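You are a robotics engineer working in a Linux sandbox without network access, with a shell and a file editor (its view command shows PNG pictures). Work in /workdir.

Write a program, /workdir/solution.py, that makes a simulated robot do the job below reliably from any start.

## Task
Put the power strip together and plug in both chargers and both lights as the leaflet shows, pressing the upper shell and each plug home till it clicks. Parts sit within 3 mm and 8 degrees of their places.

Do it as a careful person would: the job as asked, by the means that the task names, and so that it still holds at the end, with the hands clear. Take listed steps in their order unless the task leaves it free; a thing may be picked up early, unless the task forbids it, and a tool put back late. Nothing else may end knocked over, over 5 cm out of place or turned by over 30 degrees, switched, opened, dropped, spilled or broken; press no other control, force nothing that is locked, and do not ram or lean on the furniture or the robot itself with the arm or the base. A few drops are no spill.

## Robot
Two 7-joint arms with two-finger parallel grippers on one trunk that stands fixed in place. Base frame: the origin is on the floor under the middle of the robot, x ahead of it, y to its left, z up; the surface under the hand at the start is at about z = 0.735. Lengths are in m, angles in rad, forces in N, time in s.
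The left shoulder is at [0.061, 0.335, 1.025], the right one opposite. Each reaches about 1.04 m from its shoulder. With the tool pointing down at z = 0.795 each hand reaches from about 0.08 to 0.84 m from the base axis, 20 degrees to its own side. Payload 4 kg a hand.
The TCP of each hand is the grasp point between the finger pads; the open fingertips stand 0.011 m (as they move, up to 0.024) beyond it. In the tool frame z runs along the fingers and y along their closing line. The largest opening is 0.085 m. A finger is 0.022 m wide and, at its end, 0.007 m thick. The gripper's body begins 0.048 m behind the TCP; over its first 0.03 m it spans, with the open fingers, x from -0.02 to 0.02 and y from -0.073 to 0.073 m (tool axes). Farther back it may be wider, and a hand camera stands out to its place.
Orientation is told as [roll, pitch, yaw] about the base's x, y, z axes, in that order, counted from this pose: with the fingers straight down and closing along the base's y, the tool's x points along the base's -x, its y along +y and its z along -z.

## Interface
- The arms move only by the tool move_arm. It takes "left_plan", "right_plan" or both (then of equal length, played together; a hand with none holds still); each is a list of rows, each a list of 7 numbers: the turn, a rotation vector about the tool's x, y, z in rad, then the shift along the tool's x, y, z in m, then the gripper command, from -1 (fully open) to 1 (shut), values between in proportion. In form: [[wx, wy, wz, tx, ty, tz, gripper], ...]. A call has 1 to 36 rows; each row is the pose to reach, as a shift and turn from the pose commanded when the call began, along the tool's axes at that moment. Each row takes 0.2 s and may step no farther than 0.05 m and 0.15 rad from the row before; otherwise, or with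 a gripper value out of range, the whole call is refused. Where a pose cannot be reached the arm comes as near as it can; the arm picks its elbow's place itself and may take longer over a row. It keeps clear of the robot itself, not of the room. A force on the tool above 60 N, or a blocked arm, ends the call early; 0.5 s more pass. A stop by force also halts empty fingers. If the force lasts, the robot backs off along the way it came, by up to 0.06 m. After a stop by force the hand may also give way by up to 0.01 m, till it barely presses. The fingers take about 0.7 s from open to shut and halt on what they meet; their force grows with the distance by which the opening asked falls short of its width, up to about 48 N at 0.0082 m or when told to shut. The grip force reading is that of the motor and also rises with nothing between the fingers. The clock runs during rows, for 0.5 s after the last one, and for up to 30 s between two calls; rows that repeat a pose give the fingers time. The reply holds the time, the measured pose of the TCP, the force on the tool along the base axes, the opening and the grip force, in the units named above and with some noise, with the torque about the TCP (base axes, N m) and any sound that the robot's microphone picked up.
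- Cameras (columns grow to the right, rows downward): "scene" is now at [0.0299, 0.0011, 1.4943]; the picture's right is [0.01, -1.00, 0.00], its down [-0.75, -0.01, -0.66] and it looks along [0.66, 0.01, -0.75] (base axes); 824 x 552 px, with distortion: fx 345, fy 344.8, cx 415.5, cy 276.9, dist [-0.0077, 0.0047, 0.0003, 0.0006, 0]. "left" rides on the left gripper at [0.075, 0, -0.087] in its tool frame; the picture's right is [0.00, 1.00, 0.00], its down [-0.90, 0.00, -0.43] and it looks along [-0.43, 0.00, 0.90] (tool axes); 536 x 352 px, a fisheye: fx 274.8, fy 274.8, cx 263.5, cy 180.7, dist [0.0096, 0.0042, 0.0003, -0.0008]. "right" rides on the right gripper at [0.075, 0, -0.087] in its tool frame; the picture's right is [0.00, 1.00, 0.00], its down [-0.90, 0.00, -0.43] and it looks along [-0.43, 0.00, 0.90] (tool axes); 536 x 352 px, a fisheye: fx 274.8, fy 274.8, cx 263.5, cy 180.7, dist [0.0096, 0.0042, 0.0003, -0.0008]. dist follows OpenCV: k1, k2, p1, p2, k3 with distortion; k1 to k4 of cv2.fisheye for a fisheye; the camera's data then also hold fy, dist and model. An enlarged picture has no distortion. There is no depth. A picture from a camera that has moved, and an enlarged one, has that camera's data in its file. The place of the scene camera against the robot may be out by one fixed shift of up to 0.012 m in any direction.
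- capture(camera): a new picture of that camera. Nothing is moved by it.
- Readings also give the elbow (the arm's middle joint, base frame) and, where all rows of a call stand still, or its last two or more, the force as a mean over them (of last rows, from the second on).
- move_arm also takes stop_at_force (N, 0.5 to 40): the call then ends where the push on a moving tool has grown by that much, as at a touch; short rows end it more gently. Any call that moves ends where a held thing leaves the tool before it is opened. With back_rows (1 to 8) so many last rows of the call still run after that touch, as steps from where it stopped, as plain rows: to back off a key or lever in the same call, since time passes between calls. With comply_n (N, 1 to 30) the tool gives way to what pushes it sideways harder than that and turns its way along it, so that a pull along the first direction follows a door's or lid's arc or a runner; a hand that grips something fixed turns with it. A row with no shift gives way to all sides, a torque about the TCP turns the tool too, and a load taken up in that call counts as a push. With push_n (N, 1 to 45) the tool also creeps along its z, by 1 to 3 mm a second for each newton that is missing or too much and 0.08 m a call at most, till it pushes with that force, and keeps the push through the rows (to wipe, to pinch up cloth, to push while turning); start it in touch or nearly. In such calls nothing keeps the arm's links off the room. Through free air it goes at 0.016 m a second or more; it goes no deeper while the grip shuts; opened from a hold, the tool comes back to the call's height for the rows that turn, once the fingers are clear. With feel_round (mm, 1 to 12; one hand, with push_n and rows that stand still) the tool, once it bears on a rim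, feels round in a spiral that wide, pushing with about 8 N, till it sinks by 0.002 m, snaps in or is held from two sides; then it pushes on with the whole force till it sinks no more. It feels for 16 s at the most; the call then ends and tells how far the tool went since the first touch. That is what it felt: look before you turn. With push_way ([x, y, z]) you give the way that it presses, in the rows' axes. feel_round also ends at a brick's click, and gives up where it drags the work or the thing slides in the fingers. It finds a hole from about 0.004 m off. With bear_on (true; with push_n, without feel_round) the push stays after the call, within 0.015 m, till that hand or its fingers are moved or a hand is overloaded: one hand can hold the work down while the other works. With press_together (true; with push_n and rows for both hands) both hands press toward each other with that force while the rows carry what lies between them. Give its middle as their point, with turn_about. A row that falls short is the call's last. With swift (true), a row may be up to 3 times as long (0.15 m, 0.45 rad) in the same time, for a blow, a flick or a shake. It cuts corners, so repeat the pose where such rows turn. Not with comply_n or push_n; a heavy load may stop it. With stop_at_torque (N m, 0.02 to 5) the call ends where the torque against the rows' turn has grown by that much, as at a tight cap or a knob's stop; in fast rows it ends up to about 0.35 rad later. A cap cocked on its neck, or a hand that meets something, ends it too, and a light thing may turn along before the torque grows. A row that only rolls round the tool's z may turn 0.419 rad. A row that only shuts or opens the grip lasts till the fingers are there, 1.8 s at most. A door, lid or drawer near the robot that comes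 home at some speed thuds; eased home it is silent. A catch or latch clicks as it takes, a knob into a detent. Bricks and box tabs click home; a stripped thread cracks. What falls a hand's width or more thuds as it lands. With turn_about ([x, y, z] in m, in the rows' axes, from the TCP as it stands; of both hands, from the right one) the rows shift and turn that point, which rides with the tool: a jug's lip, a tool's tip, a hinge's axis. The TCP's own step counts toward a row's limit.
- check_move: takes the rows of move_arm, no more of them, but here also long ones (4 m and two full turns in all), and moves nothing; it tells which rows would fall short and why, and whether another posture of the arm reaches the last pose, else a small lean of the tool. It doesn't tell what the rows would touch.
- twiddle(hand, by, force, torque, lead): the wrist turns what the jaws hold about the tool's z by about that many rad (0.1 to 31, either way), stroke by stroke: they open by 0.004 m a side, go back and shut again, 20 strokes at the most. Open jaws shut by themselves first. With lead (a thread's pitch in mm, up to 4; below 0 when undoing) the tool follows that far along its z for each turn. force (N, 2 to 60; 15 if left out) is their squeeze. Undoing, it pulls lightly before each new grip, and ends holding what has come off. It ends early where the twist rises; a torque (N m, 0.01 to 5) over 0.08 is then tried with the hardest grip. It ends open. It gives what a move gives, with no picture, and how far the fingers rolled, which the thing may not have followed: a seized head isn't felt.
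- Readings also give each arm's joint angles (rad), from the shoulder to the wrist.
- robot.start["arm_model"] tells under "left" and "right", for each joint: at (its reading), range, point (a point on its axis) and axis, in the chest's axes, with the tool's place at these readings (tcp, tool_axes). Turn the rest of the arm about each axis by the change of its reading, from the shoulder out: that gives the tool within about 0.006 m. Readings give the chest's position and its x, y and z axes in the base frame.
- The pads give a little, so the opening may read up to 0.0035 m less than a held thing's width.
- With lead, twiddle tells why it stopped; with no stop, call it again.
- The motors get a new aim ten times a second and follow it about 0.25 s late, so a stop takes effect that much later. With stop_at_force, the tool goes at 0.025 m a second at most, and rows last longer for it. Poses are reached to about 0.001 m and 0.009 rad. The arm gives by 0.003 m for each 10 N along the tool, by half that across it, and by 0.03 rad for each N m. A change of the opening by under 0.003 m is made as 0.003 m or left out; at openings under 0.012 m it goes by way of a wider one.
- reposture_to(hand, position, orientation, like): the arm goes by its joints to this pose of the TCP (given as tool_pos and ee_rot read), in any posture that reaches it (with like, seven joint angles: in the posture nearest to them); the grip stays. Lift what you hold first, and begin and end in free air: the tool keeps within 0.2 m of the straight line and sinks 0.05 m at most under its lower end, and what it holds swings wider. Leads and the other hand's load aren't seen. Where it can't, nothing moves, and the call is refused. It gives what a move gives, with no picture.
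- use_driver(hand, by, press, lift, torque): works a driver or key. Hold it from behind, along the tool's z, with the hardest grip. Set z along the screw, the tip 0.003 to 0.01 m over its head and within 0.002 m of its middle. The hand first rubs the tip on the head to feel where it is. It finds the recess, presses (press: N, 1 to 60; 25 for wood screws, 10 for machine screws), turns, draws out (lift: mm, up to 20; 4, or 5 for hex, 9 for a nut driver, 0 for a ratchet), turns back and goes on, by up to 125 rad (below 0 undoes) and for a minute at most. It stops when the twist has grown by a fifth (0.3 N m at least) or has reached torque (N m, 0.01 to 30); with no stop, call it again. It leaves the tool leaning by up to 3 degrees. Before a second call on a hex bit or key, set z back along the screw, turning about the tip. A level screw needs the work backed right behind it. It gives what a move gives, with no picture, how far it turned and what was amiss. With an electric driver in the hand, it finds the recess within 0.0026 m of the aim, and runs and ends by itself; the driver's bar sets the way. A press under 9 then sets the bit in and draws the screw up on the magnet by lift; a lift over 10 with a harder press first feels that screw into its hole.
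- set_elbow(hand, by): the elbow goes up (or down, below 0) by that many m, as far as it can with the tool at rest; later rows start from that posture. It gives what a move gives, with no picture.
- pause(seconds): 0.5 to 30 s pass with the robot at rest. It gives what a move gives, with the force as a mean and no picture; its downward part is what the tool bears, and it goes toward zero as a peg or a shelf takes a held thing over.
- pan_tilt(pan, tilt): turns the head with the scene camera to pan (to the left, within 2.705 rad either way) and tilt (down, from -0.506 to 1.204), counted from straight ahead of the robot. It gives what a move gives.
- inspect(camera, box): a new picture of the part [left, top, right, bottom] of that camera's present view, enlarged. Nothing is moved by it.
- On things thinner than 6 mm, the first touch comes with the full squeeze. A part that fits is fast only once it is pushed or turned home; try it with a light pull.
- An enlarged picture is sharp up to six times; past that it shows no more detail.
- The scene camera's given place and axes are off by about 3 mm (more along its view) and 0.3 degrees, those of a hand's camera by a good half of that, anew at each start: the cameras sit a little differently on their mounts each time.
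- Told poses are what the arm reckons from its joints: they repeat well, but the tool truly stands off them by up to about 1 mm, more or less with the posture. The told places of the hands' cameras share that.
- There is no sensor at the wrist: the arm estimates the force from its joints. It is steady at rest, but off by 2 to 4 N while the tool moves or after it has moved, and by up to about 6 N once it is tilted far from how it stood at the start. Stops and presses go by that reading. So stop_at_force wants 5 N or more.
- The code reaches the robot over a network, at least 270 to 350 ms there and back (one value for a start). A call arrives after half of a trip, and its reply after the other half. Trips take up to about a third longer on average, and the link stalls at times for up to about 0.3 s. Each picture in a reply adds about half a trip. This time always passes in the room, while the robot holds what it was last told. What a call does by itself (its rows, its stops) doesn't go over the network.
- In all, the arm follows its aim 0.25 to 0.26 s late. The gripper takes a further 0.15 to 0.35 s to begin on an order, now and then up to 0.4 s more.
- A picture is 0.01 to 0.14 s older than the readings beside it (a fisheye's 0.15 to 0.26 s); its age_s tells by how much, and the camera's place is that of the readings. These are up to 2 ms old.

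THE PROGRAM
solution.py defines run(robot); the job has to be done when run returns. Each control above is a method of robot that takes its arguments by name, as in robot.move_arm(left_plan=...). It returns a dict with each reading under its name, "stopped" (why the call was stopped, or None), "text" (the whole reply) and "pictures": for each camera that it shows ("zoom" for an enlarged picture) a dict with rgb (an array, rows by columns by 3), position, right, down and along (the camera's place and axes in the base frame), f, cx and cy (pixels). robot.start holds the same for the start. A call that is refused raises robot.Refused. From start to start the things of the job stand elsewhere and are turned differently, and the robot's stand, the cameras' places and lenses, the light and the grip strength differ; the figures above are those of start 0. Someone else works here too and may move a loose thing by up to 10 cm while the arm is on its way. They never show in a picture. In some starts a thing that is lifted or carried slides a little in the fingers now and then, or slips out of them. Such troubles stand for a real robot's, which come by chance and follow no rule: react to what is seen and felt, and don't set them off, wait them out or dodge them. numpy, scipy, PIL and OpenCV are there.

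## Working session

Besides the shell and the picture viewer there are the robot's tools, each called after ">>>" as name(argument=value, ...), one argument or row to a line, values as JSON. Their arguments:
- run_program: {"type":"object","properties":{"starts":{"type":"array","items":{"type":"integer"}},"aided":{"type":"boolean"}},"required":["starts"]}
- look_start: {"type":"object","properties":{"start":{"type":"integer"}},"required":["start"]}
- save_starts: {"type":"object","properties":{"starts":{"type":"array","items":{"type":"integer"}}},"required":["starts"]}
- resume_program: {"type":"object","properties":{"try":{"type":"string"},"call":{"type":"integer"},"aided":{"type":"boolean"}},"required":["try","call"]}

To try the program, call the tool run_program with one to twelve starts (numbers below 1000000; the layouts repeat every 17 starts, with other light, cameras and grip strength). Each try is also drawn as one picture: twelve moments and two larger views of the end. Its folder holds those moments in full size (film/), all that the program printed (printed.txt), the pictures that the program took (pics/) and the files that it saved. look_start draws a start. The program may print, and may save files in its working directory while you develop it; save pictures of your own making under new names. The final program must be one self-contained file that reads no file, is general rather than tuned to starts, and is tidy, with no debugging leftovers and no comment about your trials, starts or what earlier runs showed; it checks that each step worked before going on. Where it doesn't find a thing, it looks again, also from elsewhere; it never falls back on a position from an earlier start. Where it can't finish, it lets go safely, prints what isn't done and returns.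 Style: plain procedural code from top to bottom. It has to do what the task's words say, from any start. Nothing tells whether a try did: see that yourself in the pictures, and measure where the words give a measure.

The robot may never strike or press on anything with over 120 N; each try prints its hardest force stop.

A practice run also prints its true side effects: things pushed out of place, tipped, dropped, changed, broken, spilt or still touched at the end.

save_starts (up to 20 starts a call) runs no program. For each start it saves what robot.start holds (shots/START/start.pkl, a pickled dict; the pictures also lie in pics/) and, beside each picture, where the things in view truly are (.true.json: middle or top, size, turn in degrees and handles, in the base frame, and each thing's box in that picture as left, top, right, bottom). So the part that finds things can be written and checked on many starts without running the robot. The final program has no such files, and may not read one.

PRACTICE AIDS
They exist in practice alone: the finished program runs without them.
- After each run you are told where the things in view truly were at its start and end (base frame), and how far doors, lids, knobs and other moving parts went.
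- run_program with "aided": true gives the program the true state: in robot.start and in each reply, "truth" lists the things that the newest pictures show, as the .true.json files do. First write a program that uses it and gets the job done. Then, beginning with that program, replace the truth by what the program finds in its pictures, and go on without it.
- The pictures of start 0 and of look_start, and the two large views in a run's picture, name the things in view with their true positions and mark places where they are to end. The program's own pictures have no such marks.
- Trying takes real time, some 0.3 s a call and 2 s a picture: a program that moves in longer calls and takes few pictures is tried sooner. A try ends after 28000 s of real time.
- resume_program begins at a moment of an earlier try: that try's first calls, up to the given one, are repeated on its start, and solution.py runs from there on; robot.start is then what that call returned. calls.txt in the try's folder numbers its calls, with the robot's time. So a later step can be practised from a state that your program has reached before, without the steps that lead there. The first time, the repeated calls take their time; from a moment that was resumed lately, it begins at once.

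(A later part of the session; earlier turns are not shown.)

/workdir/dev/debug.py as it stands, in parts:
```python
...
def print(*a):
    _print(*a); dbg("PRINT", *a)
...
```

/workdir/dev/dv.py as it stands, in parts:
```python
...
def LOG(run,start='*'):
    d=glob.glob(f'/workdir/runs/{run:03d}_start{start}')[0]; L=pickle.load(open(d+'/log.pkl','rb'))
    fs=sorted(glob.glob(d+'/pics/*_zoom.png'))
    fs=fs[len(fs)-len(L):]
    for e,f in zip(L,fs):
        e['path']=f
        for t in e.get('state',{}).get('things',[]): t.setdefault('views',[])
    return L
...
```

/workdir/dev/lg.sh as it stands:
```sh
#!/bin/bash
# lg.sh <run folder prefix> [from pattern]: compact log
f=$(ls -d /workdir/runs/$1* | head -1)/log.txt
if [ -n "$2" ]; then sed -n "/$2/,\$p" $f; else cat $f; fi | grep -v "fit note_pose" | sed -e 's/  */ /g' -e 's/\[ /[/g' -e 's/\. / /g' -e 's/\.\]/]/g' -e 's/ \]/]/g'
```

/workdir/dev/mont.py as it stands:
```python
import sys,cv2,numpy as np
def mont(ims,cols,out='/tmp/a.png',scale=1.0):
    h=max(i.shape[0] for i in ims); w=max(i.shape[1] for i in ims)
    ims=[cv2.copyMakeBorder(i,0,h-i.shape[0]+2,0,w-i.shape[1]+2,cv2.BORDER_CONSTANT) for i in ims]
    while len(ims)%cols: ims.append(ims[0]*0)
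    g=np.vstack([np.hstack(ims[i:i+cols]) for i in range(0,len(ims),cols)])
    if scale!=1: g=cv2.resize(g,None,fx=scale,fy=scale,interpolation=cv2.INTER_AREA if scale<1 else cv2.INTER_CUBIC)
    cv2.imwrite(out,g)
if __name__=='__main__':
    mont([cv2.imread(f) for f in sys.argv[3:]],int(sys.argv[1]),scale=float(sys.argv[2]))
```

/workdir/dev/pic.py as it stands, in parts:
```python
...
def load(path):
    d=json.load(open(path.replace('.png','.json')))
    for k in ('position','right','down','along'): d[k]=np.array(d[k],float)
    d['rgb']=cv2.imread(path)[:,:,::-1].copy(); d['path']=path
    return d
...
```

```bash
cd /workdir && for s in 63 65; do dev/lg.sh 031_start$s "==" | grep -A1 -B1 "feel" | cut -c1-230 | grep -v "^--"; echo; done; dev/lg.sh 031_start63 "==" | grep -B9 -A1 "fingers met" | cut -c1-170
```

```text
 #50 t110 l [603.3 32.4 787.8] e [0.7 -0.3 3.6] [-1 -1 -2] F [0 1 5] w2.7 37N 8.0 
 #51 t115 l [599.7 29.7 779.4] e [-2.9 -3 -4.8] [6 -16 -1] F [1 1 2] w2.7 37N feel 12.0 STOP row 2 (left hand): it sank and bears again, or is held from two sides; the comm the left tool went since the first touch: [-0.0037, -0.00
 #52 t116 l [600.3 29.1 780.4] e [0.6 -0.6 1] [0 -1 0] F [2 0 2] w13.6 0N 
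 #67 t141 l [611.2 146.6 791.7] e [0.6 0.1 10.9] [2 -3 -1] F [0 2 2] w14.0 29N 8.0 STOP row 7 (left hand): touch; the c 
 #68 t146 l [610.3 143.9 783.8] e [-0.3 -2.6 -7.9] [6 -3 1] F [1 1 2] w14.0 30N feel 12.0 STOP row 2 (left hand): it sank and bears again, or is held from two sides; the comm the left tool went since the first touch: [-0.0011, -0.
 #69 t148 l [610.3 143.9 783.7] e [0 0 -0.1] [0 0 0] F [1 1 2] w20.8 0N 
 #84 t172 l [612.3 112.2 795.3] e [1.4 -0.6 16.2] [-4 -3 2] F [0 2 2] w40.0 41N 8.0 STOP row 5 (left hand): touch; the c 
 #85 t181 l [606.5 112.5 789.7] e [-4.4 -0.3 -5.6] [5 -3 2] F [0 1 2] w40.0 41N feel 12.0 STOP row 2 (left hand): it sank and bears again, or is held from two sides; the comm the left tool went since the first touch: [-0.0061, 0.0
 #86 t183 l [606.8 112.4 822] e [0.3 -0.1 0.1] [0 0 0] F [1 1 0] w40.0 41N 
 #108 t218 l [606.9 -70.7 790] e [-0.3 0.1 10.8] [-2 -1 -3] F [1 0 0] w40.0 35N 8.0 STOP row 8 (left hand): touch; the c 
 #109 t236 l [608.6 -67.1 781.8] e [1.4 3.7 -8.2] [-9 -3 -7] F [1 -8 9] w40.0 35N feel 12.0 the left tool went since the first touch: [-0.0001, 0.0027, 0.0]
 #110 t238 l [608.5 -67.1 781.6] e [-0.1 0 -0.2] [0 0 0] F [1 0 0] w47.2 0N 
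 #128 t270 l [613.2 75.9 791.7] e [0.8 -1.1 11.2] [-1 1 0] F [0 1 1] w40.0 34N 8.0 STOP row 10 (left hand): touch; the 
 #129 t275 l [609.1 76.7 783.6] e [-3.3 -0.3 -8.1] [8 6 -6] F [1 1 2] w40.0 34N feel 12.0 STOP row 2 (left hand): it sank and bears again, or is held from two sides; the comm the left tool went since the first touch: [-0.0034, 0.0
 #130 t276 l [609.1 76.6 783.6] e [0 -0.1 0] [0 0 0] F [0 1 1] w47.2 0N 
 #145 t300 l [610.8 25.7 791.6] e [0.9 -0.2 10.4] [-8 1 -1] F [1 0 1] w40.0 41N 8.0 STOP row 11 (left hand): touch; the 
 #146 t306 l [610.6 29.8 783.9] e [0.7 3.9 -7.7] [6 8 -2] F [1 0 1] w40.0 42N feel 12.0 STOP row 2 (left hand): it sank and bears again, or is held from two sides; the comm the left tool went since the first touch: [-0.0006, 0.004
 #147 t308 l [610.6 29.8 783.9] e [0 0 0] [0 0 0] F [1 0 1] w47.2 0N 
 #181 t372 r [613.4 -31.8 791.7] e [0.6 0.2 10.8] [8 -7 4] F [1 -1 2] w40.0 34N 8.0 STOP row 10 (right hand): touch; the 
 #182 t378 r [610.9 -30 783.7] e [-1.9 2 -8] [-4 7 3] F [-1 -1 1] w40.0 34N feel 12.0 STOP row 2 (right hand): it sank and bears again, or is held from two sides; the com the right tool went since the first touch: [-0.0033, 0.0012
 #183 t379 r [610.9 -30 783.7] e [0 0 0] [0 0 0] F [-1 -1 1] w47.2 0N 
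 #239 t504 l [612.5 94.5 822.5] e [-0.3 0.2 0.4] [-2 1 0] F [2 1 1] w36.0 42N 
 #240 t510 l [609.4 93.7 813.1] e [-3.4 -0.6 -9] [-15 0 -6] F [2 -1 2] w36.0 41N feel 12.0 STOP row 2 (left hand): it sank and bears again, or is held from two sides; the comm the left tool went since the first touch: [-0.0032, -0
 #241 t512 l [609.5 93.9 813] e [-0.2 0.5 5.1] [-3 1 0] F [0 1 10] w36.0 42N 
 #310 t693 r [593.1 24.3 836.3] e [0.2 0.2 0.2] [0 4 -2] F [2 -1 2] w24.0 34N 
 #311 t698 r [593.5 26.1 821.3] e [0.6 2 -14.8] [2 20 -4] F [0 -1 4] w24.0 34N feel 12.0 STOP row 2 (right hand): it sank and bears again, or is held from two sides; the com the right tool went since the first touch: [0.0, 0.0017,
 #312 t700 r [593.6 26.3 821.2] e [0.2 0.2 5.1] [-1 -2 0] F [-2 -2 11] w24.0 34N 
 #347 t779 r [614.7 -43.5 813] e [0.4 0.8 0.3] [4 0 3] F [-1 -1 5] w36.0 34N 
 #348 t784 r [612 -44 805] e [-2.3 0.3 -7.7] [5 9 -2] F [-1 -1 4] w36.0 34N feel 12.0 STOP row 2 (right hand): it sank and bears again, or is held from two sides; the com the right tool went since the first touch: [-0.0026, -0.000
 #349 t786 r [612 -44.3 804.8] e [-0.1 -0.5 5] [7 -1 2] F [-3 -3 11] w36.0 34N 
 #373 t827 r [608.8 -71.1 835] e [0.3 -0.2 0.3] [3 -2 4] F [1 -2 2] w10.0 42N 
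 #374 t834 r [607.7 -67.1 823.9] e [-0.8 3.8 -10.8] [-2 3 -3] F [1 -2 2] w10.0 42N feel 12.0 STOP row 2 (right hand): it sank and bears again, or is held from two sides; the com the right tool went since the first touch: [-0.0011,
 #375 t835 r [607.7 -67.1 823.8] e [0 0 -0.1] [0 0 0] F [0 -2 1] w16.8 0N 

 #34 t89 l [616.9 41.3 788.3] e [0.7 -0.5 3.3] [0 3 1] F [0 2 6] w2.9 38N 8.0 
 #35 t92 l [617.6 40.3 780] e [1.4 -1.5 -5] [-18 -18 2] F [1 0 1] w2.9 37N feel 12.0 STOP row 2 (left hand): it sank and bears again, or is held from two sides; the comm the left tool went since the first touch: [0.0008, -0.0008, 
 #36 t93 l [617.6 40.3 780] e [0 0 0] [0 0 0] F [0 0 0] w14.1 0N 
 #83 t170 l [613.7 115.3 790] e [0.9 -0.3 10.4] [5 -5 4] F [1 0 0] w40.0 43N 8.0 STOP row 8 (left hand): touch; the c 
 #84 t175 l [608.9 116 782.1] e [-3.9 0.4 -7.9] [8 -2 2] F [-1 1 1] w40.0 42N feel 12.0 STOP row 2 (left hand): it sank and bears again, or is held from two sides; the comm the left tool went since the first touch: [-0.0047, 0.000
 #85 t177 l [608.9 116 782.2] e [0 0 0.1] [0 0 0] F [0 0 -1] w46.7 0N 
 #100 t203 l [613.7 -70.2 790] e [0.9 -1 10.5] [0 -3 -2] F [0 0 1] w40.0 36N 8.0 STOP row 8 (left hand): touch; the c 
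 #101 t207 l [610.6 -67.6 782] e [-2.2 1.6 -8] [4 -1 0] F [0 0 0] w40.0 36N feel 12.0 STOP row 2 (left hand): it sank and bears again, or is held from two sides; the comm the left tool went since the first touch: [-0.0022, 0.0023,
 #102 t208 l [610.6 -67.6 782] e [0 0 0] [0 0 0] F [0 0 0] w47.2 0N 
 #136 t268 l [608.3 25.4 789.4] e [0.7 -0.3 10.5] [-3 1 1] F [-1 0 0] w40.0 42N 8.0 STOP row 10 (left hand): touch; the 
 #137 t274 l [608.8 28.9 781.3] e [1.2 3.2 -8.1] [2 0 -11] F [0 0 1] w40.0 42N feel 12.0 STOP row 2 (left hand): it sank and bears again, or is held from two sides; the comm the left tool went since the first touch: [0.0003, 0.004
 #138 t275 l [608.8 28.9 781.2] e [0 0 -0.1] [0 0 0] F [1 0 1] w47.2 0N 
 #154 t305 r [612.9 -17.6 790.3] e [0.6 0.9 10.4] [2 -2 2] F [2 -1 3] w40.0 34N 8.0 STOP row 10 (right hand): touch; the 
 #155 t310 r [608.7 -19.4 782.5] e [-3.6 -0.9 -7.8] [5 -1 -2] F [1 -1 0] w40.0 34N feel 12.0 STOP row 2 (right hand): it sank and bears again, or is held from two sides; the com the right tool went since the first touch: [-0.004, 
 #156 t312 r [608.7 -19.4 782.4] e [0 0 -0.1] [0 -1 0] F [1 -1 0] w47.2 0N 
 #177 t352 l [606.9 38.5 788] e [-0.2 -0.4 0.2] [-1 2 -6] F [-2 -1 0] w54.1 34N 
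 #178 t356 l [609.1 40.4 782.1] e [2 1.5 -5.7] [-15 0 -5] F [1 0 -1] w54.1 35N feel 12.0 STOP row 2 (left hand): it sank and bears again, or is held from two sides; the comm the left tool went since the first touch: [0.0015, 0.002
 #179 t358 l [609.5 40.2 781.3] e [0.4 -0.5 4.4] [7 -2 -1] F [0 0 6] w54.1 35N 
 #303 t625 r [607.3 -71.2 832.9] e [-0.4 0.5 -1] [2 3 1] F [-1 0 -1] w9.9 43N 
 #304 t643 r [603.9 -71.1 828.6] e [-3.8 0.6 -5.3] [9 -16 -3] F [0 -3 11] w9.9 43N feel 12.0 the right tool went since the first touch: [-0.004, -0.0004, -0.005]
 #305 t644 r [604.2 -70.8 827.4] e [0.3 0.4 4] [4 -3 1] F [0 -2 16] w9.9 43N 

 #153 pic 42 right f 694 look_closely
 fit judge socket insert d [-2.9 -1.6 -0.6] deg [0.3 0.1 0.5] sc 0.44 sup 132
 fit judge socket insert d [2.6 0.2 -0.5] deg [-0.5 -0.9 0.7] sc 0.26 sup 51
 LOOK socket insert True [660 -315.5 759.2] tilt 0 /0 err [0 -1.5 0.2] flat 0.3s
 fit judge pink charger d [-2.6 -1.4 -0.5] deg [-0.7 0.4 -0.1] sc 0.54 sup 78
 fit judge pink charger d [0 -0 0] deg [0.1 0.2 -0] sc 0.39 sup 49
 LOOK pink charger True [713.4 -311 755.9] tilt 90 /90 err [-0.6 0 -0.1] flat 0.2s
 #154 t320 r [661.8 -323.1 811.8] e [0.6 0.3 0.3] [1 -4 2] F [0 0 -1] w47.2 0N 
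 #155 t323 r [661.1 -323 783.5] e [-0.1 0.4 3.5] [1 -4 2] F [0 0 3] w47.2 0N 8.0 STOP row 7 (right hand): touch; the 
PRINT Trouble: the fingers met something on the way to the socket insert
 #156 t324 r [660.6 -322.9 812.8] e [-0.6 0.5 0.5] [1 -4 2] F [0 1 1] w47.2 0N 
--
 fit judge pink charger d [-0 0.1 0.1] deg [-0.1 -0.6 0.1] sc 0.41 sup 149
 fit judge pink charger d [0 -0 0.2] deg [0.8 0.2 0.1] sc 0.30 sup 83
 fit judge pink charger d [-0.1 -0.3 -0.1] deg [-0.9 -0.2 0] sc 0.41 sup 150
 fit judge pink charger d [-0 0 0.2] deg [0.8 0.1 0.1] sc 0.30 sup 83
 fit judge pink charger d [-0 -0.1 -0] deg [0.1 0.2 -0.1] sc 0.56 sup 80
 AGREED 3 moved 0.1 mm 0.01 rad
 LOOK pink charger True [713.8 -311.1 756] tilt 90 /90 err [-0.2 -0.1 0] flat 0.8s
 #163 t338 r [660.7 -316.9 812.3] e [-0 0.6 0.4] [3 3 1] F [-1 0 0] w47.2 0N 
 #164 t341 r [661.3 -318.2 783.5] e [0.6 -0.7 3.1] [2 -2 1] F [-2 -1 6] w47.2 0N 8.0 
PRINT Trouble: the fingers met something on the way to the socket insert
 #165 t342 r [660.5 -317.8 811.6] e [-0.2 -0.3 -0] [3 2 1] F [0 0 1] w47.2 0N 
```

```bash
cd /workdir && python3 - <<'E'
exec(open('/workdir/dev/dv.py').read())
for s in (63,65):
    last=None
    for i,e in enumerate(LOG(31,s)):
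        b=sorted([tuple(np.round(1000*np.array(x['centre'])).astype(int))+(x['tilt'],) for x in e['truth'] or [] if x['name']=='brass contact bar' and x['centre'][0]<0.65])
        b=[tuple(map(int,x)) for x in b]
        if b and b!=last: print(s,i,e['n'],e['tag'],b); last=b
E
ls start0; python3 -c "
import json,glob
for f in glob.glob('/workdir/shots/*/pics/000_scene.true.json')[:1]:
    print(open(f).read()[:1500])"
```

```text
63 10 28 look_at_load [(619, 29, 796, 0)]
63 12 35 seated [(620, 30, 755, 0)]
63 15 46 look_at_load [(600, 27, 796, 1), (620, 30, 755, 0)]
63 17 54 seated [(600, 27, 755, 0), (618, 30, 755, 0)]
63 25 88 look_at_load [(600, 23, 755, 0), (619, 24, 755, 0)]
63 27 95 seated [(600, 22, 755, 0), (619, 23, 755, 0)]
63 31 112 seated [(600, 24, 755, 0), (619, 25, 755, 0)]
63 37 132 seated [(600, 23, 755, 11), (619, 25, 755, 0)]
63 41 149 seated [(601, 24, 755, 12), (619, 25, 755, 0)]
63 49 185 seated [(601, 24, 755, 12), (620, 25, 755, 0)]
63 55 212 look_closely [(601, 24, 755, 11), (619, 25, 755, 0)]
63 56 218 look_at_load [(601, 24, 755, 12), (619, 25, 755, 0)]
63 60 251 look_closely [(601, 23, 755, 12), (620, 24, 755, 0)]
63 73 321 look_closely [(602, 23, 755, 10), (621, 24, 755, 0)]
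63 76 340 look_at_load [(602, 23, 755, 11), (621, 24, 755, 0)]
63 78 360 look_closely [(602, 24, 755, 12), (621, 25, 755, 0)]
63 81 378 scene_views [(602, 24, 755, 12), (620, 25, 755, 0)]
65 11 30 look_at_load [(619, 29, 796, 0)]
65 13 38 seated [(620, 26, 755, 0)]
65 15 47 look_at_load [(600, 27, 796, 0), (620, 26, 755, 0)]
65 17 54 seated [(601, 30, 755, 0), (620, 27, 755, 0)]
65 21 70 seated [(600, 29, 755, 0), (619, 26, 755, 0)]
65 29 104 seated [(601, 30, 755, 0), (619, 27, 755, 0)]
65 35 123 seated [(601, 30, 755, 0), (620, 27, 755, 0)]
65 39 140 seated [(600, 30, 755, 0), (619, 27, 755, 0)]
65 43 158 seated [(599, 30, 755, 0), (618, 27, 755, 0)]
65 49 191 look_closely [(600, 30, 755, 0), (619, 26, 755, 0)]
65 57 238 look_closely [(600, 25, 755, 0), (619, 26, 755, 0)]
65 63 272 look_closely [(600, 24, 755, 0), (619, 24, 755, 0)]
65 66 290 look_closely [(600, 24, 755, 0), (619, 23, 755, 0)]
pics
{"time_s": 0.0, "things": [{"name": "brass contact bar", "centre": [0.715, 0.105, 0.751], "size": [0.147, 0.003, 0.014], "yaw": -90.0, "tilt": 0, "foot_top_z": [0.744, 0.757], "box": [363, 261, 412, 265]}, {"name": "brass contact bar", "centre": [0.775, 0.105, 0.751], "size": [0.147, 0.003, 0.014], "yaw": -90.0, "tilt": 0, "foot_top_z": [0.744, 0.757], "box": [366, 247, 413, 251]}, {"name": "overload breaker", "centre": [0.58, 0.345, 0.76], "size": [0.014, 0.04, 0.033], "yaw": -84.0, "tilt": 0, "foot_top_z": [0.744, 0.777], "box": [292, 287, 301, 304]}, {"name": "rocker module", "centre": [0.59, 0.28, 0.761], "size": [0.022, 0.04, 0.034], "yaw": -95.0, "tilt": 0, "foot_top_z": [0.744, 0.777], "box": [314, 284, 327, 301]}, {"name": "charging module", "centre": [0.67, 0.335, 0.759], "size": [0.03, 0.04, 0.03], "yaw": -86.0, "tilt": 0, "foot_top_z": [0.744, 0.774], "box": [301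, 263, 315, 279]}, {"name": "socket insert", "centre": [0.76, 0.33, 0.759], "size": [0.04, 0.04, 0.03], "yaw": -87.0, "tilt": 0, "foot_top_z": [0.744, 0.774], "box": [311, 242, 325, 257]}, {"name": "socket insert", "centre": [0.75, 0.25, 0.759], "size": [0.04, 0.04, 0.03], "yaw": -96.0, "tilt": 0, "foot_top_z": [0.744, 0.774], "box": [333, 244, 350, 260]}, {"name": "socket insert", "centre": [0.823, -0.227, 0.754], "size": [0.04, 0.04, 0.03], "yaw": -57.0, "tilt": 15, "foot_top_z": [0.735, 0.774], "box": [485, 236, 501, 248]}, {"name": "upper shell", "centre": [0.67, 0.415, 0.759], "size": [0.27, 0.054, 0.0
```

```bash
cd /workdir && cat > dev/t_end.py <<'E'
exec(open('/workdir/dev/dv.py').read())
import glob,pickle
for run in sys.argv[1:]:
  for f in sorted(glob.glob('/workdir/runs/%s*/log.pkl'%run)):
    L=pickle.load(open(f,'rb')); T=[x for e in L[-2:] for x in e['truth'] or []]
    sh=[x for x in T if x['name']=='upper shell']
    if not sh: continue
    c=np.array(sh[0]['centre'])*1000
    out=[]
    for n in ('brass contact bar','overload breaker','rocker module','charging module','socket insert'):
        out.append(sorted({(int(round(1000*x['centre'][0]-c[0])),int(round(1000*x['centre'][1]-c[1])),x['tilt']) for x in T if x['name']==n}))
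    print(f.split('/')[-2],c.round(),*out)
E
python3 dev/t_end.py 017 027 031 2>&1 | sed -e 's/, /,/g' | cut -c1-200
```

```text
017_start18 [610. 140. 763.] [(-10,-13,0),(9,-12,0)] [(0,104,0)] [(0,77,0)] [(-1,-107,0)] [(0,-60,0),(0,-12,0),(0,36,0)]
017_start19 [609.  39. 763.] [(-9,-12,0),(10,-12,0)] [(1,104,0)] [(0,77,0)] [(0,-108,0)] [(1,-59,0),(1,-12,1),(1,36,0)]
017_start21 [610. 140. 763.] [(-10,-13,0),(9,-12,0)] [(0,104,0)] [(0,76,0)] [(-1,-108,0)] [(0,-60,0),(0,-13,1),(0,36,0)]
017_start22 [610.  40. 763.] [(-9,-12,0),(10,-11,0)] [(1,104,0)] [(1,77,0)] [(0,-108,0)] [(0,-12,0),(1,-60,0),(1,36,0)]
017_start23 [610. -10. 763.] [(-9,-15,0),(10,-14,0)] [(1,104,0)] [(1,77,0)] [(0,-108,0)] [(1,-60,0),(1,-12,0),(1,36,0)]
017_start24 [610.  40. 763.] [(-10,-13,0),(9,-12,0)] [(0,104,0)] [(0,77,0)] [(-1,-108,0)] [(-1,-60,0),(0,-12,0),(0,36,0)]
017_start26 [570.  12. 774.] [(31,14,0),(50,15,0)] [(41,130,0)] [(41,104,0)] [(44,-81,14)] [(-46,-38,172),(40,63,0),(41,15,0)]
017_start27 [610.  91. 763.] [(-10,-13,0),(9,-11,0)] [(0,103,0)] [(-1,76,0)] [(-1,-109,0)] [(0,-60,0),(0,-13,0),(0,35,0)]
017_start28 [609.  40. 763.] [(-9,-12,0),(10,-12,0)] [(1,104,0)] [(0,77,0)] [(0,-108,0)] [(1,-60,1),(1,-11,0),(1,36,0)]
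017_start29 [609.  41. 763.] [(-9,-13,0),(10,-13,0)] [(1,104,0)] [(0,77,0)] [(0,-109,0)] [(1,-60,0),(1,-12,0),(1,35,0)]
017_start31 [610.  40. 763.] [(-10,-12,0),(9,-12,0)] [(0,104,0)] [(0,77,0)] [(0,-108,0)] [(0,-60,0),(0,-12,0),(0,36,1)]
017_start32 [609.  40. 763.] [(-9,-13,0),(10,-12,0)] [(1,104,0)] [(0,77,0)] [(0,-108,0)] [(0,-12,0),(1,-60,0),(1,36,1)]
027_start58 [609.  40. 763.] [(-9,-12,0),(10,-12,0)] [(0,104,0)] [(0,77,0)] [(0,-108,0)] [(0,36,0),(1,-60,0),(1,-12,0)]
027_start59 [610.  40. 763.] [(-9,-10,0),(10,-10,0)] [(0,104,0)] [(0,77,0)] [(-1,-108,0)] [(0,-59,0),(0,-11,0),(0,36,0)]
027_start60 [671. 365. 759.] [(-51,-337,0),(-51,-337,5),(-32,-332,43)] [(-90,-70,0)] [(-80,-135,0)] [(0,-80,0)] [(-60,-540,0),(80,-165,0),(90,-85,0)]
027_start61 [610.  90. 763.] [(-9,-12,0),(10,-12,0)] [(1,103,0)] [(0,76,0)] [(0,-109,0)] [(0,36,0),(1,-60,0),(1,-13,0)]
027_start62 [670. 365. 759.] [(-70,-337,0),(-51,-337,0)] [(-109,-116,90)] [(-9,-128,0)] [(0,-80,0)] [(-94,-617,0),(80,-165,0),(90,-85,0)]
027_start63 [610.  41. 763.] [(-10,-13,0),(9,-13,0)] [(0,103,0)] [(0,76,0)] [(-1,-109,0)] [(0,-61,0),(0,-13,0),(0,36,0)]
027_start64 [610.  40. 763.] [(-9,-11,0),(10,-12,0)] [(0,105,0)] [(0,78,0)] [(-1,-108,0)] [(0,-59,0),(0,-11,0),(0,37,0)]
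027_start65 [610.  40. 763.] [(-10,-12,10),(10,-12,0)] [(1,104,0)] [(0,77,0)] [(-1,-108,0)] [(0,-60,0),(0,-12,0),(0,36,0)]
027_start66 [611.  40. 763.] [(-9,-13,0),(9,-12,0)] [(0,104,0)] [(0,76,0)] [(0,-109,0)] [(0,-60,0),(0,-13,0),(0,35,0)]
027_start67 [610.  -9. 763.] [(-9,-13,0),(10,-13,0)] [(0,104,0)] [(0,76,0)] [(0,-109,0)] [(0,35,0),(1,-60,0),(1,-13,0)]
027_start68 [610. -10. 763.] [(-9,-13,0),(10,-12,0)] [(0,104,0)] [(0,76,0)] [(1,-108,0)] [(1,-60,0),(1,-12,0),(1,35,0)]
027_start69 [610. 140. 763.] [(-10,-12,0),(10,-12,0)] [(0,103,0)] [(0,76,0)] [(0,-108,0)] [(0,-60,0),(0,-13,0),(0,36,0)]
031_start63 [611.  41. 763.] [(-9,-17,12),(9,-16,0)] [(0,104,0)] [(0,77,0)] [(-1,-108,0)] [(0,-61,0),(0,-12,0),(0,35,0)]
031_start65 [610.  38. 763.] [(-10,-14,0),(9,-15,0)] [(0,104,0)] [(0,77,0)] [(-1,-108,0)] [(-1,-59,0),(-1,-12,0),(0,36,0)]
```

```bash
cd /workdir && cat > dev/t_bars.py <<'E'
exec(open('/workdir/dev/dv.py').read())
for a in sys.argv[1:]:
    r,s=a.split(':'); last=None
    for i,e in enumerate(LOG(int(r),s)):
        b=sorted([tuple(np.round(1000*np.array(x['centre'])).astype(int))+(x['tilt'],) for x in e['truth'] or [] if x['name']=='brass contact bar' and x['centre'][0]<0.65])
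        b=[tuple(map(int,x)) for x in b]
        k=[t['kind'] for t in e['state']['things'] if not t['done']][:1]
        if b and b!=last: print(a,i,e['n'],e['tag'],k,b); last=b
E
python3 dev/t_bars.py 17:23 27:65 27:59
```

```text
17:23 10 28 look_at_load ['contact bar'] [(619, -22, 795, 0)]
17:23 12 35 seated ['contact bar'] [(620, -22, 755, 0)]
17:23 14 44 look_at_load ['contact bar'] [(601, -22, 795, 0), (620, -22, 755, 0)]
17:23 16 51 seated ['contact bar'] [(600, -23, 755, 0), (620, -22, 755, 0)]
17:23 24 83 seated ['rocker module'] [(600, -23, 755, 0), (620, -23, 755, 0)]
17:23 28 99 seated ['charging module'] [(601, -23, 755, 0), (620, -23, 755, 0)]
17:23 34 118 seated ['socket insert'] [(600, -23, 755, 0), (620, -22, 755, 0)]
17:23 38 134 seated ['socket insert'] [(600, -23, 755, 0), (620, -23, 755, 0)]
17:23 42 151 seated ['socket insert'] [(600, -23, 755, 0), (620, -22, 755, 0)]
17:23 49 180 look_closely ['green charger'] [(601, -23, 755, 0), (620, -22, 755, 0)]
17:23 58 239 look_closely ['night light'] [(601, -24, 755, 0), (620, -23, 755, 0)]
17:23 61 260 look_closely ['stick lamp'] [(600, -25, 755, 0), (619, -24, 755, 0)]
17:23 64 279 scene_views [] [(601, -25, 755, 0), (620, -24, 755, 0)]
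27:65 10 28 look_at_load ['contact bar'] [(619, 28, 796, 0)]
27:65 12 35 seated ['contact bar'] [(619, 28, 755, 0)]
27:65 15 46 look_at_load ['contact bar'] [(600, 28, 795, 1), (619, 28, 755, 0)]
27:65 16 47 arm_error ['contact bar'] [(600, 28, 795, 0), (619, 28, 755, 0)]
27:65 17 53 seated ['contact bar'] [(601, 28, 755, 0), (620, 28, 755, 0)]
27:65 25 85 seated ['rocker module'] [(601, 27, 755, 0), (620, 27, 755, 0)]
27:65 43 153 seated ['socket insert'] [(601, 28, 755, 0), (620, 28, 755, 0)]
27:65 49 181 look_closely ['green charger'] [(601, 27, 755, 8), (620, 28, 755, 0)]
27:65 62 261 look_closely ['night light'] [(600, 27, 755, 9), (620, 28, 755, 0)]
27:65 68 302 scene_views [] [(600, 28, 755, 10), (620, 28, 755, 0)]
27:59 10 28 look_at_load ['contact bar'] [(620, 28, 795, 0)]
27:59 12 35 seated ['contact bar'] [(619, 28, 755, 0)]
27:59 14 44 look_at_load ['contact bar'] [(601, 28, 796, 0), (619, 28, 755, 0)]
27:59 16 51 seated ['contact bar'] [(601, 28, 755, 0), (619, 28, 755, 0)]
27:59 20 67 seated ['overload breaker'] [(601, 28, 755, 0), (620, 28, 755, 0)]
27:59 24 83 seated ['rocker module'] [(601, 27, 755, 0), (620, 27, 755, 0)]
27:59 51 198 look_closely ['pink charger'] [(601, 29, 755, 0), (620, 29, 755, 0)]
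27:59 59 254 look_closely ['stick lamp'] [(600, 30, 755, 0), (619, 30, 755, 0)]
27:59 62 272 scene_views [] [(601, 30, 755, 0), (620, 30, 755, 0)]
```

```bash
cd /workdir && dev/lg.sh 027_start65 "== upper" | grep -v "fit judge" | cut -c1-175 | sed -n 1,26p; echo; python3 - <<'E'
exec(open('/workdir/dev/dv.py').read())
for i,e in enumerate(LOG(27,65)):
    if 41<=i<=50: print(i,e['n'],e['tag'],[(x['name'][:8],x['centre'],x['tilt']) for x in e['truth'] or [] if x['name'] in('brass contact bar','upper shell') ])
E
dev/lg.sh 017_start23 "== green" | grep  "^ #\|==\|LOAD" | grep -v "pic" | cut -c1-150 | grep -A12 "LOAD" | grep -v "^--" | head -60
```

```text
== upper shell (call 156)
 PLAN upper shell l worth 1.3 w54/68 tip [0 0 12] pick yaw 180 lean 0 r614 place yaw 90 lean 0 r628 1.4s
 #158 t310 l [669.8 364.6 820.3] e [0.4 -0.1 -0.9] [-2 -2 1] F [0 -2 1] w68.0 0N 
 #159 pic 46 left f 340 look_closely
 LOOK upper shell True [669.8 364.7 758.5] tilt 0 /0 err [-0.2 -0.3 -0.5] flat 0.3s
 #160 t312 l [670.1 365.1 807.4] e [0.3 0.4 -0.1] [-2 -3 -2] F [1 0 0] w68.5 0N 
 #161 t315 l [669.5 364.6 775.2] e [-0.3 -0.1 -0.8] [-2 -2 -2] F [1 0 -1] w68.0 0N 8.0 
 #162 t316 l [669.8 364.5 775.9] e [0 -0.2 -0.1] [-2 -2 -2] F [1 0 1] w54.1 35N 
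 #163 t318 l [669.7 364.3 823.5] e [-0.1 -0.4 -0.3] [-2 -2 -2] F [0 0 -2] w54.1 35N 
 #164 t323 l [558.8 39.3 833.5] e [-0.6 0.3 -0.6] [2 0 -1] F [1 0 -2] w54.1 35N 
 #165 pic 47 left f 324 look_at_load
 fit look_at_load upper shell d [0 -0.1 -0.3] deg [-0.2 -0.1 -0] sc 0.63 sup 387
 fit look_at_load upper shell d [0 -0.1 -0.3] deg [-0.2 -0.1 -0] sc 0.63 sup 388
 LOAD [558.9 39.4 815.8] tilt 0 /0 err [-0.1 0.4 -0.2] None
 #166 pic 48 left f 248 arm_error
 fit arm_error JIG d [0.1 -0.2 -0] deg [0 -0 -0.2] sc 0.54 sup 136
 #167 t326 l [609.2 39.4 833.4] e [-0.6 0.2 -0.6] [3 -3 3] F [-1 -1 -1] w54.1 35N 
 #168 t328 l [609.3 39.5 817.5] e [-0.5 0.3 -1] [5 -3 3] F [-1 0 0] w54.1 34N 8.0 
 #169 t333 l [610.4 38.9 781.1] e [0.6 -0.3 3.6] [-1 -3 -4] F [-2 1 5] w54.1 35N 8.0 
 #170 t334 l [610.7 39 781] e [1.2 -0.7 8.7] [-1 -3 -4] F [-3 3 13] w54.1 35N 
 #171 t336 l [610.9 39 780.8] e [1.9 -1.6 13.7] [-2 -3 -3] F [-4 1 19] w54.1 35N 
 #172 t338 l [611.1 38.8 780.7] e [2.8 -2.2 18.8] [-4 -5 -2] F [-5 2 26] w54.1 35N 
 #173 t340 l [610.8 39.2 779.5] e [3.6 -2.4 22.8] [-6 -8 -2] F [-7 2 32] w54.1 36N heard: snap
 #174 t342 l [610.9 39.2 779.8] e [1.1 -0 0.3] [-6 -3 -1] F [0 0 2] w54.1 35N 
 #175 t344 l [609.9 38.7 778.5] e [0.1 -0.5 -1] [3 6 -1] F [1 -1 -2] w61.1 0N 
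 #176 t346 l [609.3 39 823.7] e [-0.5 -0.2 -0.8] [1 2 -1] F [0 0 -1] w61.1 0N 

41 146 look_at_load [('brass co', [0.601, 0.027, 0.755], 0), ('brass co', [0.62, 0.027, 0.755], 0), ('upper sh', [0.67, 0.365, 0.759], 0)]
42 147 arm_error [('brass co', [0.601, 0.027, 0.755], 0), ('brass co', [0.62, 0.027, 0.755], 0), ('upper sh', [0.67, 0.365, 0.759], 0)]
43 153 seated [('brass co', [0.601, 0.028, 0.755], 0), ('brass co', [0.62, 0.028, 0.755], 0), ('upper sh', [0.67, 0.365, 0.759], 0)]
44 155 scene_views [('brass co', [0.601, 0.028, 0.755], 0), ('brass co', [0.62, 0.028, 0.755], 0), ('upper sh', [0.67, 0.365, 0.759], 0)]
45 156 scene_views [('brass co', [0.601, 0.028, 0.755], 0), ('brass co', [0.62, 0.028, 0.755], 0), ('upper sh', [0.67, 0.365, 0.759], 0)]
46 159 look_closely [('brass co', [0.601, 0.028, 0.755], 0), ('brass co', [0.62, 0.028, 0.755], 0), ('upper sh', [0.67, 0.365, 0.759], 0)]
47 165 look_at_load [('brass co', [0.601, 0.028, 0.755], 0), ('brass co', [0.62, 0.028, 0.755], 0), ('upper sh', [0.559, 0.039, 0.816], 0)]
48 166 arm_error [('brass co', [0.601, 0.028, 0.755], 0), ('brass co', [0.62, 0.028, 0.755], 0), ('upper sh', [0.559, 0.039, 0.816], 0)]
49 181 look_closely [('brass co', [0.601, 0.027, 0.755], 8), ('brass co', [0.62, 0.028, 0.755], 0), ('upper sh', [0.611, 0.039, 0.763], 0)]
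50 187 look_at_load [('brass co', [0.601, 0.027, 0.755], 8), ('brass co', [0.62, 0.028, 0.755], 0), ('upper sh', [0.611, 0.039, 0.763], 0)]
 LOAD [559.3 -299.8 796] tilt 92 /93 err [-0.7 0.2 -1] None
 #187 t363 r [556.2 -300.6 817.1] e [-0.5 -0.4 -0.3] [1 -3 -2] F [-1 0 -1] w36.0 39N 
 #188 t368 r [557 -300.9 777.1] e [0.5 -0.6 9.7] [1 -2 -2] F [-2 -1 2] w36.0 39N 8.0 STOP row 16 (right hand): touch; the 
 #189 t369 r [557 -300.9 777] e [0.5 -0.6 -0.1] [1 0 -2] F [-1 -1 1] w42.7 0N 
 #190 t371 r [556.4 -300.2 822] e [-0.1 0.1 -0.1] [1 -2 0] F [-1 0 0] w42.7 0N 
== green charger (call 190)
 #191 t376 r [379.7 -480.3 1000.5] e [-0.3 -0.3 0.5] [3 -2 1] F [-1 1 1] w42.7 0N 
 #193 t381 l [541.6 -301.1 817] e [2 -0.4 -1.2] [1 4 2] F [0 2 0] w50.4 0N 
 #195 t383 l [542.2 -301.2 803.5] e [1.4 -0.1 -0.7] [2 1 -1] F [-1 1 0] w50.4 0N 
 #196 t386 l [541.8 -300.7 772] e [1 0.4 -0.7] [2 1 -1] F [0 2 0] w50.4 0N 8.0 
 #197 t388 l [541.8 -300.6 772.3] e [1 0.5 -0.4] [2 1 1] F [1 2 0] w36.0 40N 
 #198 t390 l [542.3 -301.1 840] e [1.5 -0 0.4] [1 1 -1] F [-1 3 1] w36.0 0N 
 #199 t397 l [609 43.4 844.8] e [-0.2 0.8 0] [2 -4 1] F [0 2 1] w36.0 39N 
 LOAD [608.9 27.2 824.1] tilt 1 /0 err [-0.1 0.2 -0.9] None
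 #202 t399 l [610 42 844.5] e [-0.5 0.1 -0.3] [5 1 2] F [-1 -1 -1] w36.0 40N 
 #203 t401 l [610.8 41.9 830] e [0.3 -0 -0.2] [-4 2 1] F [0 0 2] w36.0 39N 8.0 
 #204 t404 l [611.3 41.9 816] e [0.8 -0 7.8] [-4 1 2] F [1 1 1] w36.0 39N 8.0 STOP row 11 (left hand): touch; the 
 #205 t406 l [611.3 42 815.9] e [0.5 -0.2 5.1] [-7 1 1] F [-1 2 9] w36.0 40N 
 #206 t407 l [611.3 42.3 814.8] e [0.6 -0.7 9.2] [-15 -2 2] F [0 2 15] w36.0 39N 
 #207 t409 l [611.8 42.1 810.2] e [1 -1.5 9.8] [-14 -4 3] F [-1 2 16] w36.0 39N heard: snap
 #208 t411 l [611.8 41.7 810.4] e [1.3 -0.2 0.2] [-4 -3 3] F [1 0 2] w36.0 39N 
 #209 t412 l [610.6 41.7 809.9] e [0.1 -0.2 -0.3] [-4 3 2] F [-1 2 0] w42.7 0N 
 #210 t414 l [610.3 42.3 855.3] e [-0.2 0.4 0.1] [-4 1 3] F [0 2 2] w42.7 0N 
== pink charger (call 210)
 #211 t424 l [379.9 480 1000.5] e [-0.1 0 0.5] [-3 4 -1] F [-2 1 2] w42.7 0N 
 #213 t430 r [841 -275.5 818.8] e [0.3 1.3 2] [3 -4 0] F [-1 0 0] w53.6 0N 
 LOAD [609.5 -21.7 835.2] tilt 1 /1 err [-0.5 0.3 1.2] None
 #225 t452 r [610.5 -36 849.3] e [0 0.1 0.8] [-1 -3 -1] F [-2 2 1] w36.0 32N 
 #226 t454 r [611.1 -35.9 824.7] e [0.6 0.2 0.8] [-1 -3 0] F [-2 1 0] w36.0 32N 8.0 
 #227 t456 r [611.5 -35.9 816.4] e [1 0.2 14.5] [-1 -4 -1] F [0 2 2] w36.0 32N 8.0 STOP row 8 (right hand): touch; the 
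 #228 t458 r [611.8 -36.1 816.1] e [0.8 -0.1 4.9] [6 0 2] F [-2 0 9] w36.0 32N 
 #229 t460 r [611.9 -36 811.7] e [1 0.5 5.7] [6 -2 2] F [-1 0 9] w36.0 32N 
 #230 t462 r [612.1 -36.2 811.3] e [0.9 0.7 10.5] [11 -4 1] F [-3 -1 15] w36.0 32N 
 #231 t464 r [611.9 -35.8 805] e [0.8 1.6 9.4] [8 1 3] F [-4 0 14] w36.0 32N heard: snap
 #232 t465 r [611.6 -35.7 805.1] e [1.1 0.4 0.1] [1 0 0] F [1 3 1] w36.0 32N 
 #233 t467 r [610.3 -36.8 805.1] e [-0.2 -0.7 0.1] [0 1 -1] F [-1 1 0] w42.7 0N 
 #234 t468 r [610.7 -36.7 850.7] e [0.2 -0.6 0.6] [-1 0 0] F [-1 1 -1] w42.7 0N 
== night light (call 234)
 #236 t473 r [610.4 -36.9 853.3] e [-0.1 -0.6 0.2] [-1 0 0] F [-1 1 0] w42.7 0N 
 LOAD [610.3 -69.8 827.3] tilt 0 /0 err [0.3 0.2 0.3] None
 #247 t498 r [611.6 -83.7 837] e [0.9 0.3 -0.7] [0 4 -2] F [-2 1 0] w36.0 32N 
 #248 t500 r [611.4 -83.5 821] e [0.7 0.5 -0.4] [0 4 -2] F [-1 1 0] w36.0 32N 8.0 
 #249 t502 r [611.4 -83.6 810.7] e [0.7 0.4 11.3] [-3 5 -3] F [-1 1 -2] w36.0 32N 8.0 STOP row 8 (right hand): touch; the 
 #250 t504 r [611.2 -83.8 810.4] e [0.4 0.3 4.9] [1 4 0] F [-2 -1 6] w36.0 32N 
 #251 t506 r [611.5 -83.8 808.9] e [0.8 0.6 8.6] [6 2 -1] F [-4 -2 12] w36.0 32N 
 #252 t508 r [611.5 -83.7 805.8] e [1.3 1.3 10.7] [11 -6 0] F [-2 -1 15] w36.0 32N 
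 #253 t510 r [611.7 -83.9 802.7] e [1.5 1.5 12.8] [13 -6 0] F [-2 -1 19] w36.0 32N heard: snap
 #254 t511 r [611.2 -83.5 803] e [0.5 0.5 0.3] [0 -4 -4] F [1 1 0] w36.0 32N 
 #255 t513 r [611 -83.8 804.2] e [0.3 0.2 1.5] [-3 -2 -4] F [0 1 1] w42.7 0N 
 #256 t515 r [611.1 -83.4 851.3] e [0.4 0.6 2.1] [-3 -2 -4] F [0 1 0] w42.7 0N 
== stick lamp (call 256)
 #258 t518 r [611.1 -83.6 855.6] e [0.3 0.3 1.4] [-2 -2 -3] F [0 1 1] w42.7 0N 
 LOAD [609.4 -117.7 827.6] tilt 0 /0 err [-0.6 0.3 0.6] None
 #268 t536 r [604.8 -117.8 856.1] e [0.3 -0.4 0.2] [2 -1 -4] F [-1 0 1] w10.1 40N 
 #269 t537 r [605.3 -117.6 840.9] e [0.8 -0.2 -0.2] [2 -1 -4] F [-2 -1 2] w10.1 40N 8.0 
 #270 t539 r [604.8 -117.2 833.9] e [0.3 0.2 10.8] [0 -1 -4] F [-3 -1 2] w10.1 40N 8.0 STOP row 7 (right hand): touch; the 
 #271 t541 r [605 -117.3 833.6] e [0.9 0.4 4.9] [3 -1 -1] F [-5 -1 9] w10.1 40N 
 #272 t543 r [605.1 -117.1 831.2] e [2 0.9 7.7] [3 -7 -3] F [-5 -1 13] w10.1 40N 
 #273 t545 r [604.9 -117.1 829.8] e [2.7 1.1 11.5] [5 -11 -3] F [-5 -1 19] w10.1 40N 
 #274 t547 r [605.1 -117.2 825.7] e [4 1.4 12.6] [5 -11 -1] F [-3 -1 20] w10.1 40N heard: snap
```

```bash
cd /workdir && cat > dev/t_bars2.py <<'E'
import glob,pickle,sys,numpy as np,collections
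tot=collections.Counter(); cnt=collections.Counter()
for run in sys.argv[1:]:
  for f in sorted(glob.glob('/workdir/runs/%s*/log.pkl'%run)):
    L=pickle.load(open(f,'rb')); rows=[]
    for e in L:
        T=e['truth'] or []
        b=sorted({(round(1000*x['centre'][0]),round(1000*x['centre'][1]),x['tilt']) for x in T if x['name']=='brass contact bar' and x['centre'][0]<0.65 and x['centre'][2]<0.757})
        nd=sum(t['done'] for t in e['state']['things'])
        if len(b)==2 and e['tag']!='seated' and nd>=2: rows.append((nd,b,e['state']['strip'][1,3]))
    if not rows: continue
    by={}
    for nd,b,y in rows: by.setdefault(nd,b)
    y0=round(rows[0][2]/10)*10
    print(f.split('/')[-2],' '.join("%d:%d,%d%s"%(nd,b[0][1]-y0,b[1][1]-y0,'' if max(b[0][2],b[1][2])<2 else '(t%d)'%max(b[0][2],b[1][2])) for nd,b in by.items() if nd in (2,5,8,9,10,11,12,13)))
E
python3 dev/t_bars2.py 01[4-8] 02[2-7]
```

```text
014_start13 2:-12,-11 5:-13,-12 8:-13,-12 9:-13,-12 10:-13,-12 11:-13,-12 12:-13,-12 13:-13,-11
014_start16 2:-13,-12 5:-13,-13 8:-13,-13 9:-13,-13 10:-13,-13 11:-13,-13 12:-13,-12 13:-12,-12
014_start2 2:-13,-12 5:-14,-13 8:-14,-13 9:-14,-13
014_start3 2:-13,-13 5:-14,-13 8:-14,-13 9:-14,-13 10:-13,-13 11:-13,-13 12:-13,-13 13:-13,-13
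014_start6 2:-12,-12 5:-12,-13 8:-12,-13 9:-12,-12
014_start8 2:-13,-12 5:-13,-13 8:-13,-13 9:-14,-13 10:-14,-13 11:-13,-13 12:-13,-12 13:-13,-12
017_start18 2:-13,-12 5:-13,-13 8:-13,-13 9:-13,-13 10:-13,-13 11:-13,-13 12:-12,-12 13:-13,-12
017_start19 2:-12,-12 5:-13,-12 8:-13,-12 9:-12,-12 10:-13,-12 11:-14,-13 12:-13,-13 13:-13,-13
017_start21 2:-13,-12 5:-14,-13 8:-14,-13 9:-14,-13 10:-14,-13 11:-13,-13 12:-13,-12 13:-13,-12
017_start22 2:-12,-11 5:-13,-12 8:-13,-11 9:-13,-12 10:-13,-11 11:-12,-11 12:-12,-11 13:-12,-11
017_start23 2:-13,-12 5:-13,-13 8:-13,-12 9:-13,-12 10:-13,-12 11:-14,-13 12:-15,-14 13:-15,-14
017_start24 2:-13,-12 5:-14,-13 8:-14,-13 9:-14,-13 10:-14,-13 11:-13,-12 12:-13,-12 13:-13,-12
017_start26 2:-13,-12 5:-13,-13 8:-13,-13
017_start27 2:-13,-11 5:-13,-11 8:-13,-11 9:-13,-11 10:-13,-11 11:-13,-11 12:-12,-10 13:-12,-10
017_start28 2:-13,-12 5:-14,-13 8:-13,-13 9:-13,-13 10:-13,-13 11:-13,-12 12:-13,-12 13:-12,-12
017_start29 2:-12,-12 5:-13,-13 8:-13,-12 9:-13,-12 10:-13,-12 11:-13,-12 12:-12,-12 13:-12,-12
017_start31 2:-13,-12 5:-13,-13 8:-13,-13 9:-13,-13 10:-14,-13 11:-13,-13 12:-13,-12 13:-12,-12
017_start32 2:-13,-12 5:-14,-13 8:-14,-13 9:-14,-13 10:-14,-13 11:-14,-13 12:-13,-12 13:-13,-12
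018_start34 2:-13,-12 5:-13,-13 8:-13,-13
018_start35 2:-13,-12 5:-14,-13(t12) 8:-14,-13(t12) 9:-14,-13(t12) 10:-14,-13(t12) 11:-13,-13(t11) 12:-13,-13(t12) 13:-13,-13(t12)
018_start36 2:-12,-12 5:-13,-12(t12) 8:-13,-12(t12) 9:-13,-12(t11) 10:-13,-12(t12) 11:-13,-12(t12) 12:-13,-12(t12) 13:-13,-12(t12)
018_start37 2:-12,-12 5:-13,-14 8:-13,-14 9:-13,-14 10:-13,-14 11:-13,-14 12:-13,-14 13:-13,-14
018_start38 2:-12,-12 5:-12,-12(t12) 8:-12,-12(t12) 9:-12,-12(t12) 10:-12,-12(t12) 11:-12,-12(t12) 12:-12,-11(t12) 13:-12,-12(t12)
018_start39 2:-12,-13 5:-13,-14 8:-12,-14 9:-13,-14 10:-12,-14 11:-12,-14 12:-12,-14 13:-12,-13
022_start46 2:-12,-11 5:-13,-12 8:-12,-12 9:-13,-12 10:-12,-12 11:-12,-12 12:-12,-11 13:-11,-11
022_start50 2:-12,-12 5:-13,-12 8:-12,-12 9:-13,-12 10:-12,-11 11:-12,-12 12:-12,-12 13:-12,-12
022_start55 2:-12,-12 5:-13,-13 8:-13,-13 9:-13,-13 10:-14,-14 11:-14,-14 12:-14,-14 13:-14,-14
025_start56 2:-12,-12 5:-12,-13 8:-12,-12 9:-12,-13 10:-12,-13 11:-13,-13 12:-12,-13 13:-12,-13
025_start57 2:-12,-11 5:-12,-12 8:-12,-12 9:-12,-11 10:-12,-12 11:-12,-11 12:-12,-11 13:-12,-11
027_start58 2:-12,-12 5:-13,-13 8:-13,-13 9:-13,-13 10:-13,-12 11:-12,-12 12:-12,-12 13:-12,-12
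027_start59 2:-12,-12 5:-13,-13 8:-13,-13 9:-13,-13 10:-11,-11 11:-11,-11 12:-10,-10 13:-10,-10
027_start61 2:-12,-12 5:-13,-13 8:-13,-13 9:-13,-13 10:-13,-13 11:-13,-13 12:-13,-12 13:-12,-12
027_start62 2:-12,-12
027_start63 2:-12,-13 5:-13,-13 8:-13,-13 9:-13,-13 10:-12,-12 11:-12,-12 12:-12,-12 13:-12,-12
027_start64 2:-12,-12 5:-12,-13 8:-12,-13 9:-12,-13 10:-12,-13 11:-12,-12 12:-12,-12 13:-11,-12
027_start65 2:-12,-12 5:-13,-13 8:-12,-12 9:-13,-12(t8) 10:-13,-12(t8) 11:-13,-12(t9) 12:-13,-12(t9) 13:-12,-12(t10)
027_start66 2:-12,-12 5:-13,-12 8:-13,-12 9:-13,-12
027_start67 2:-12,-12 5:-13,-13 8:-12,-12 9:-12,-12 10:-12,-12 11:-12,-12 12:-12,-12 13:-12,-12
027_start68 2:-12,-12 5:-13,-12 8:-13,-12 9:-13,-12 10:-13,-13 11:-13,-13 12:-13,-12 13:-13,-12
027_start69 2:-12,-12 5:-13,-12 8:-12,-12 9:-13,-12 10:-13,-12 11:-12,-12 12:-12,-11 13:-12,-12
```

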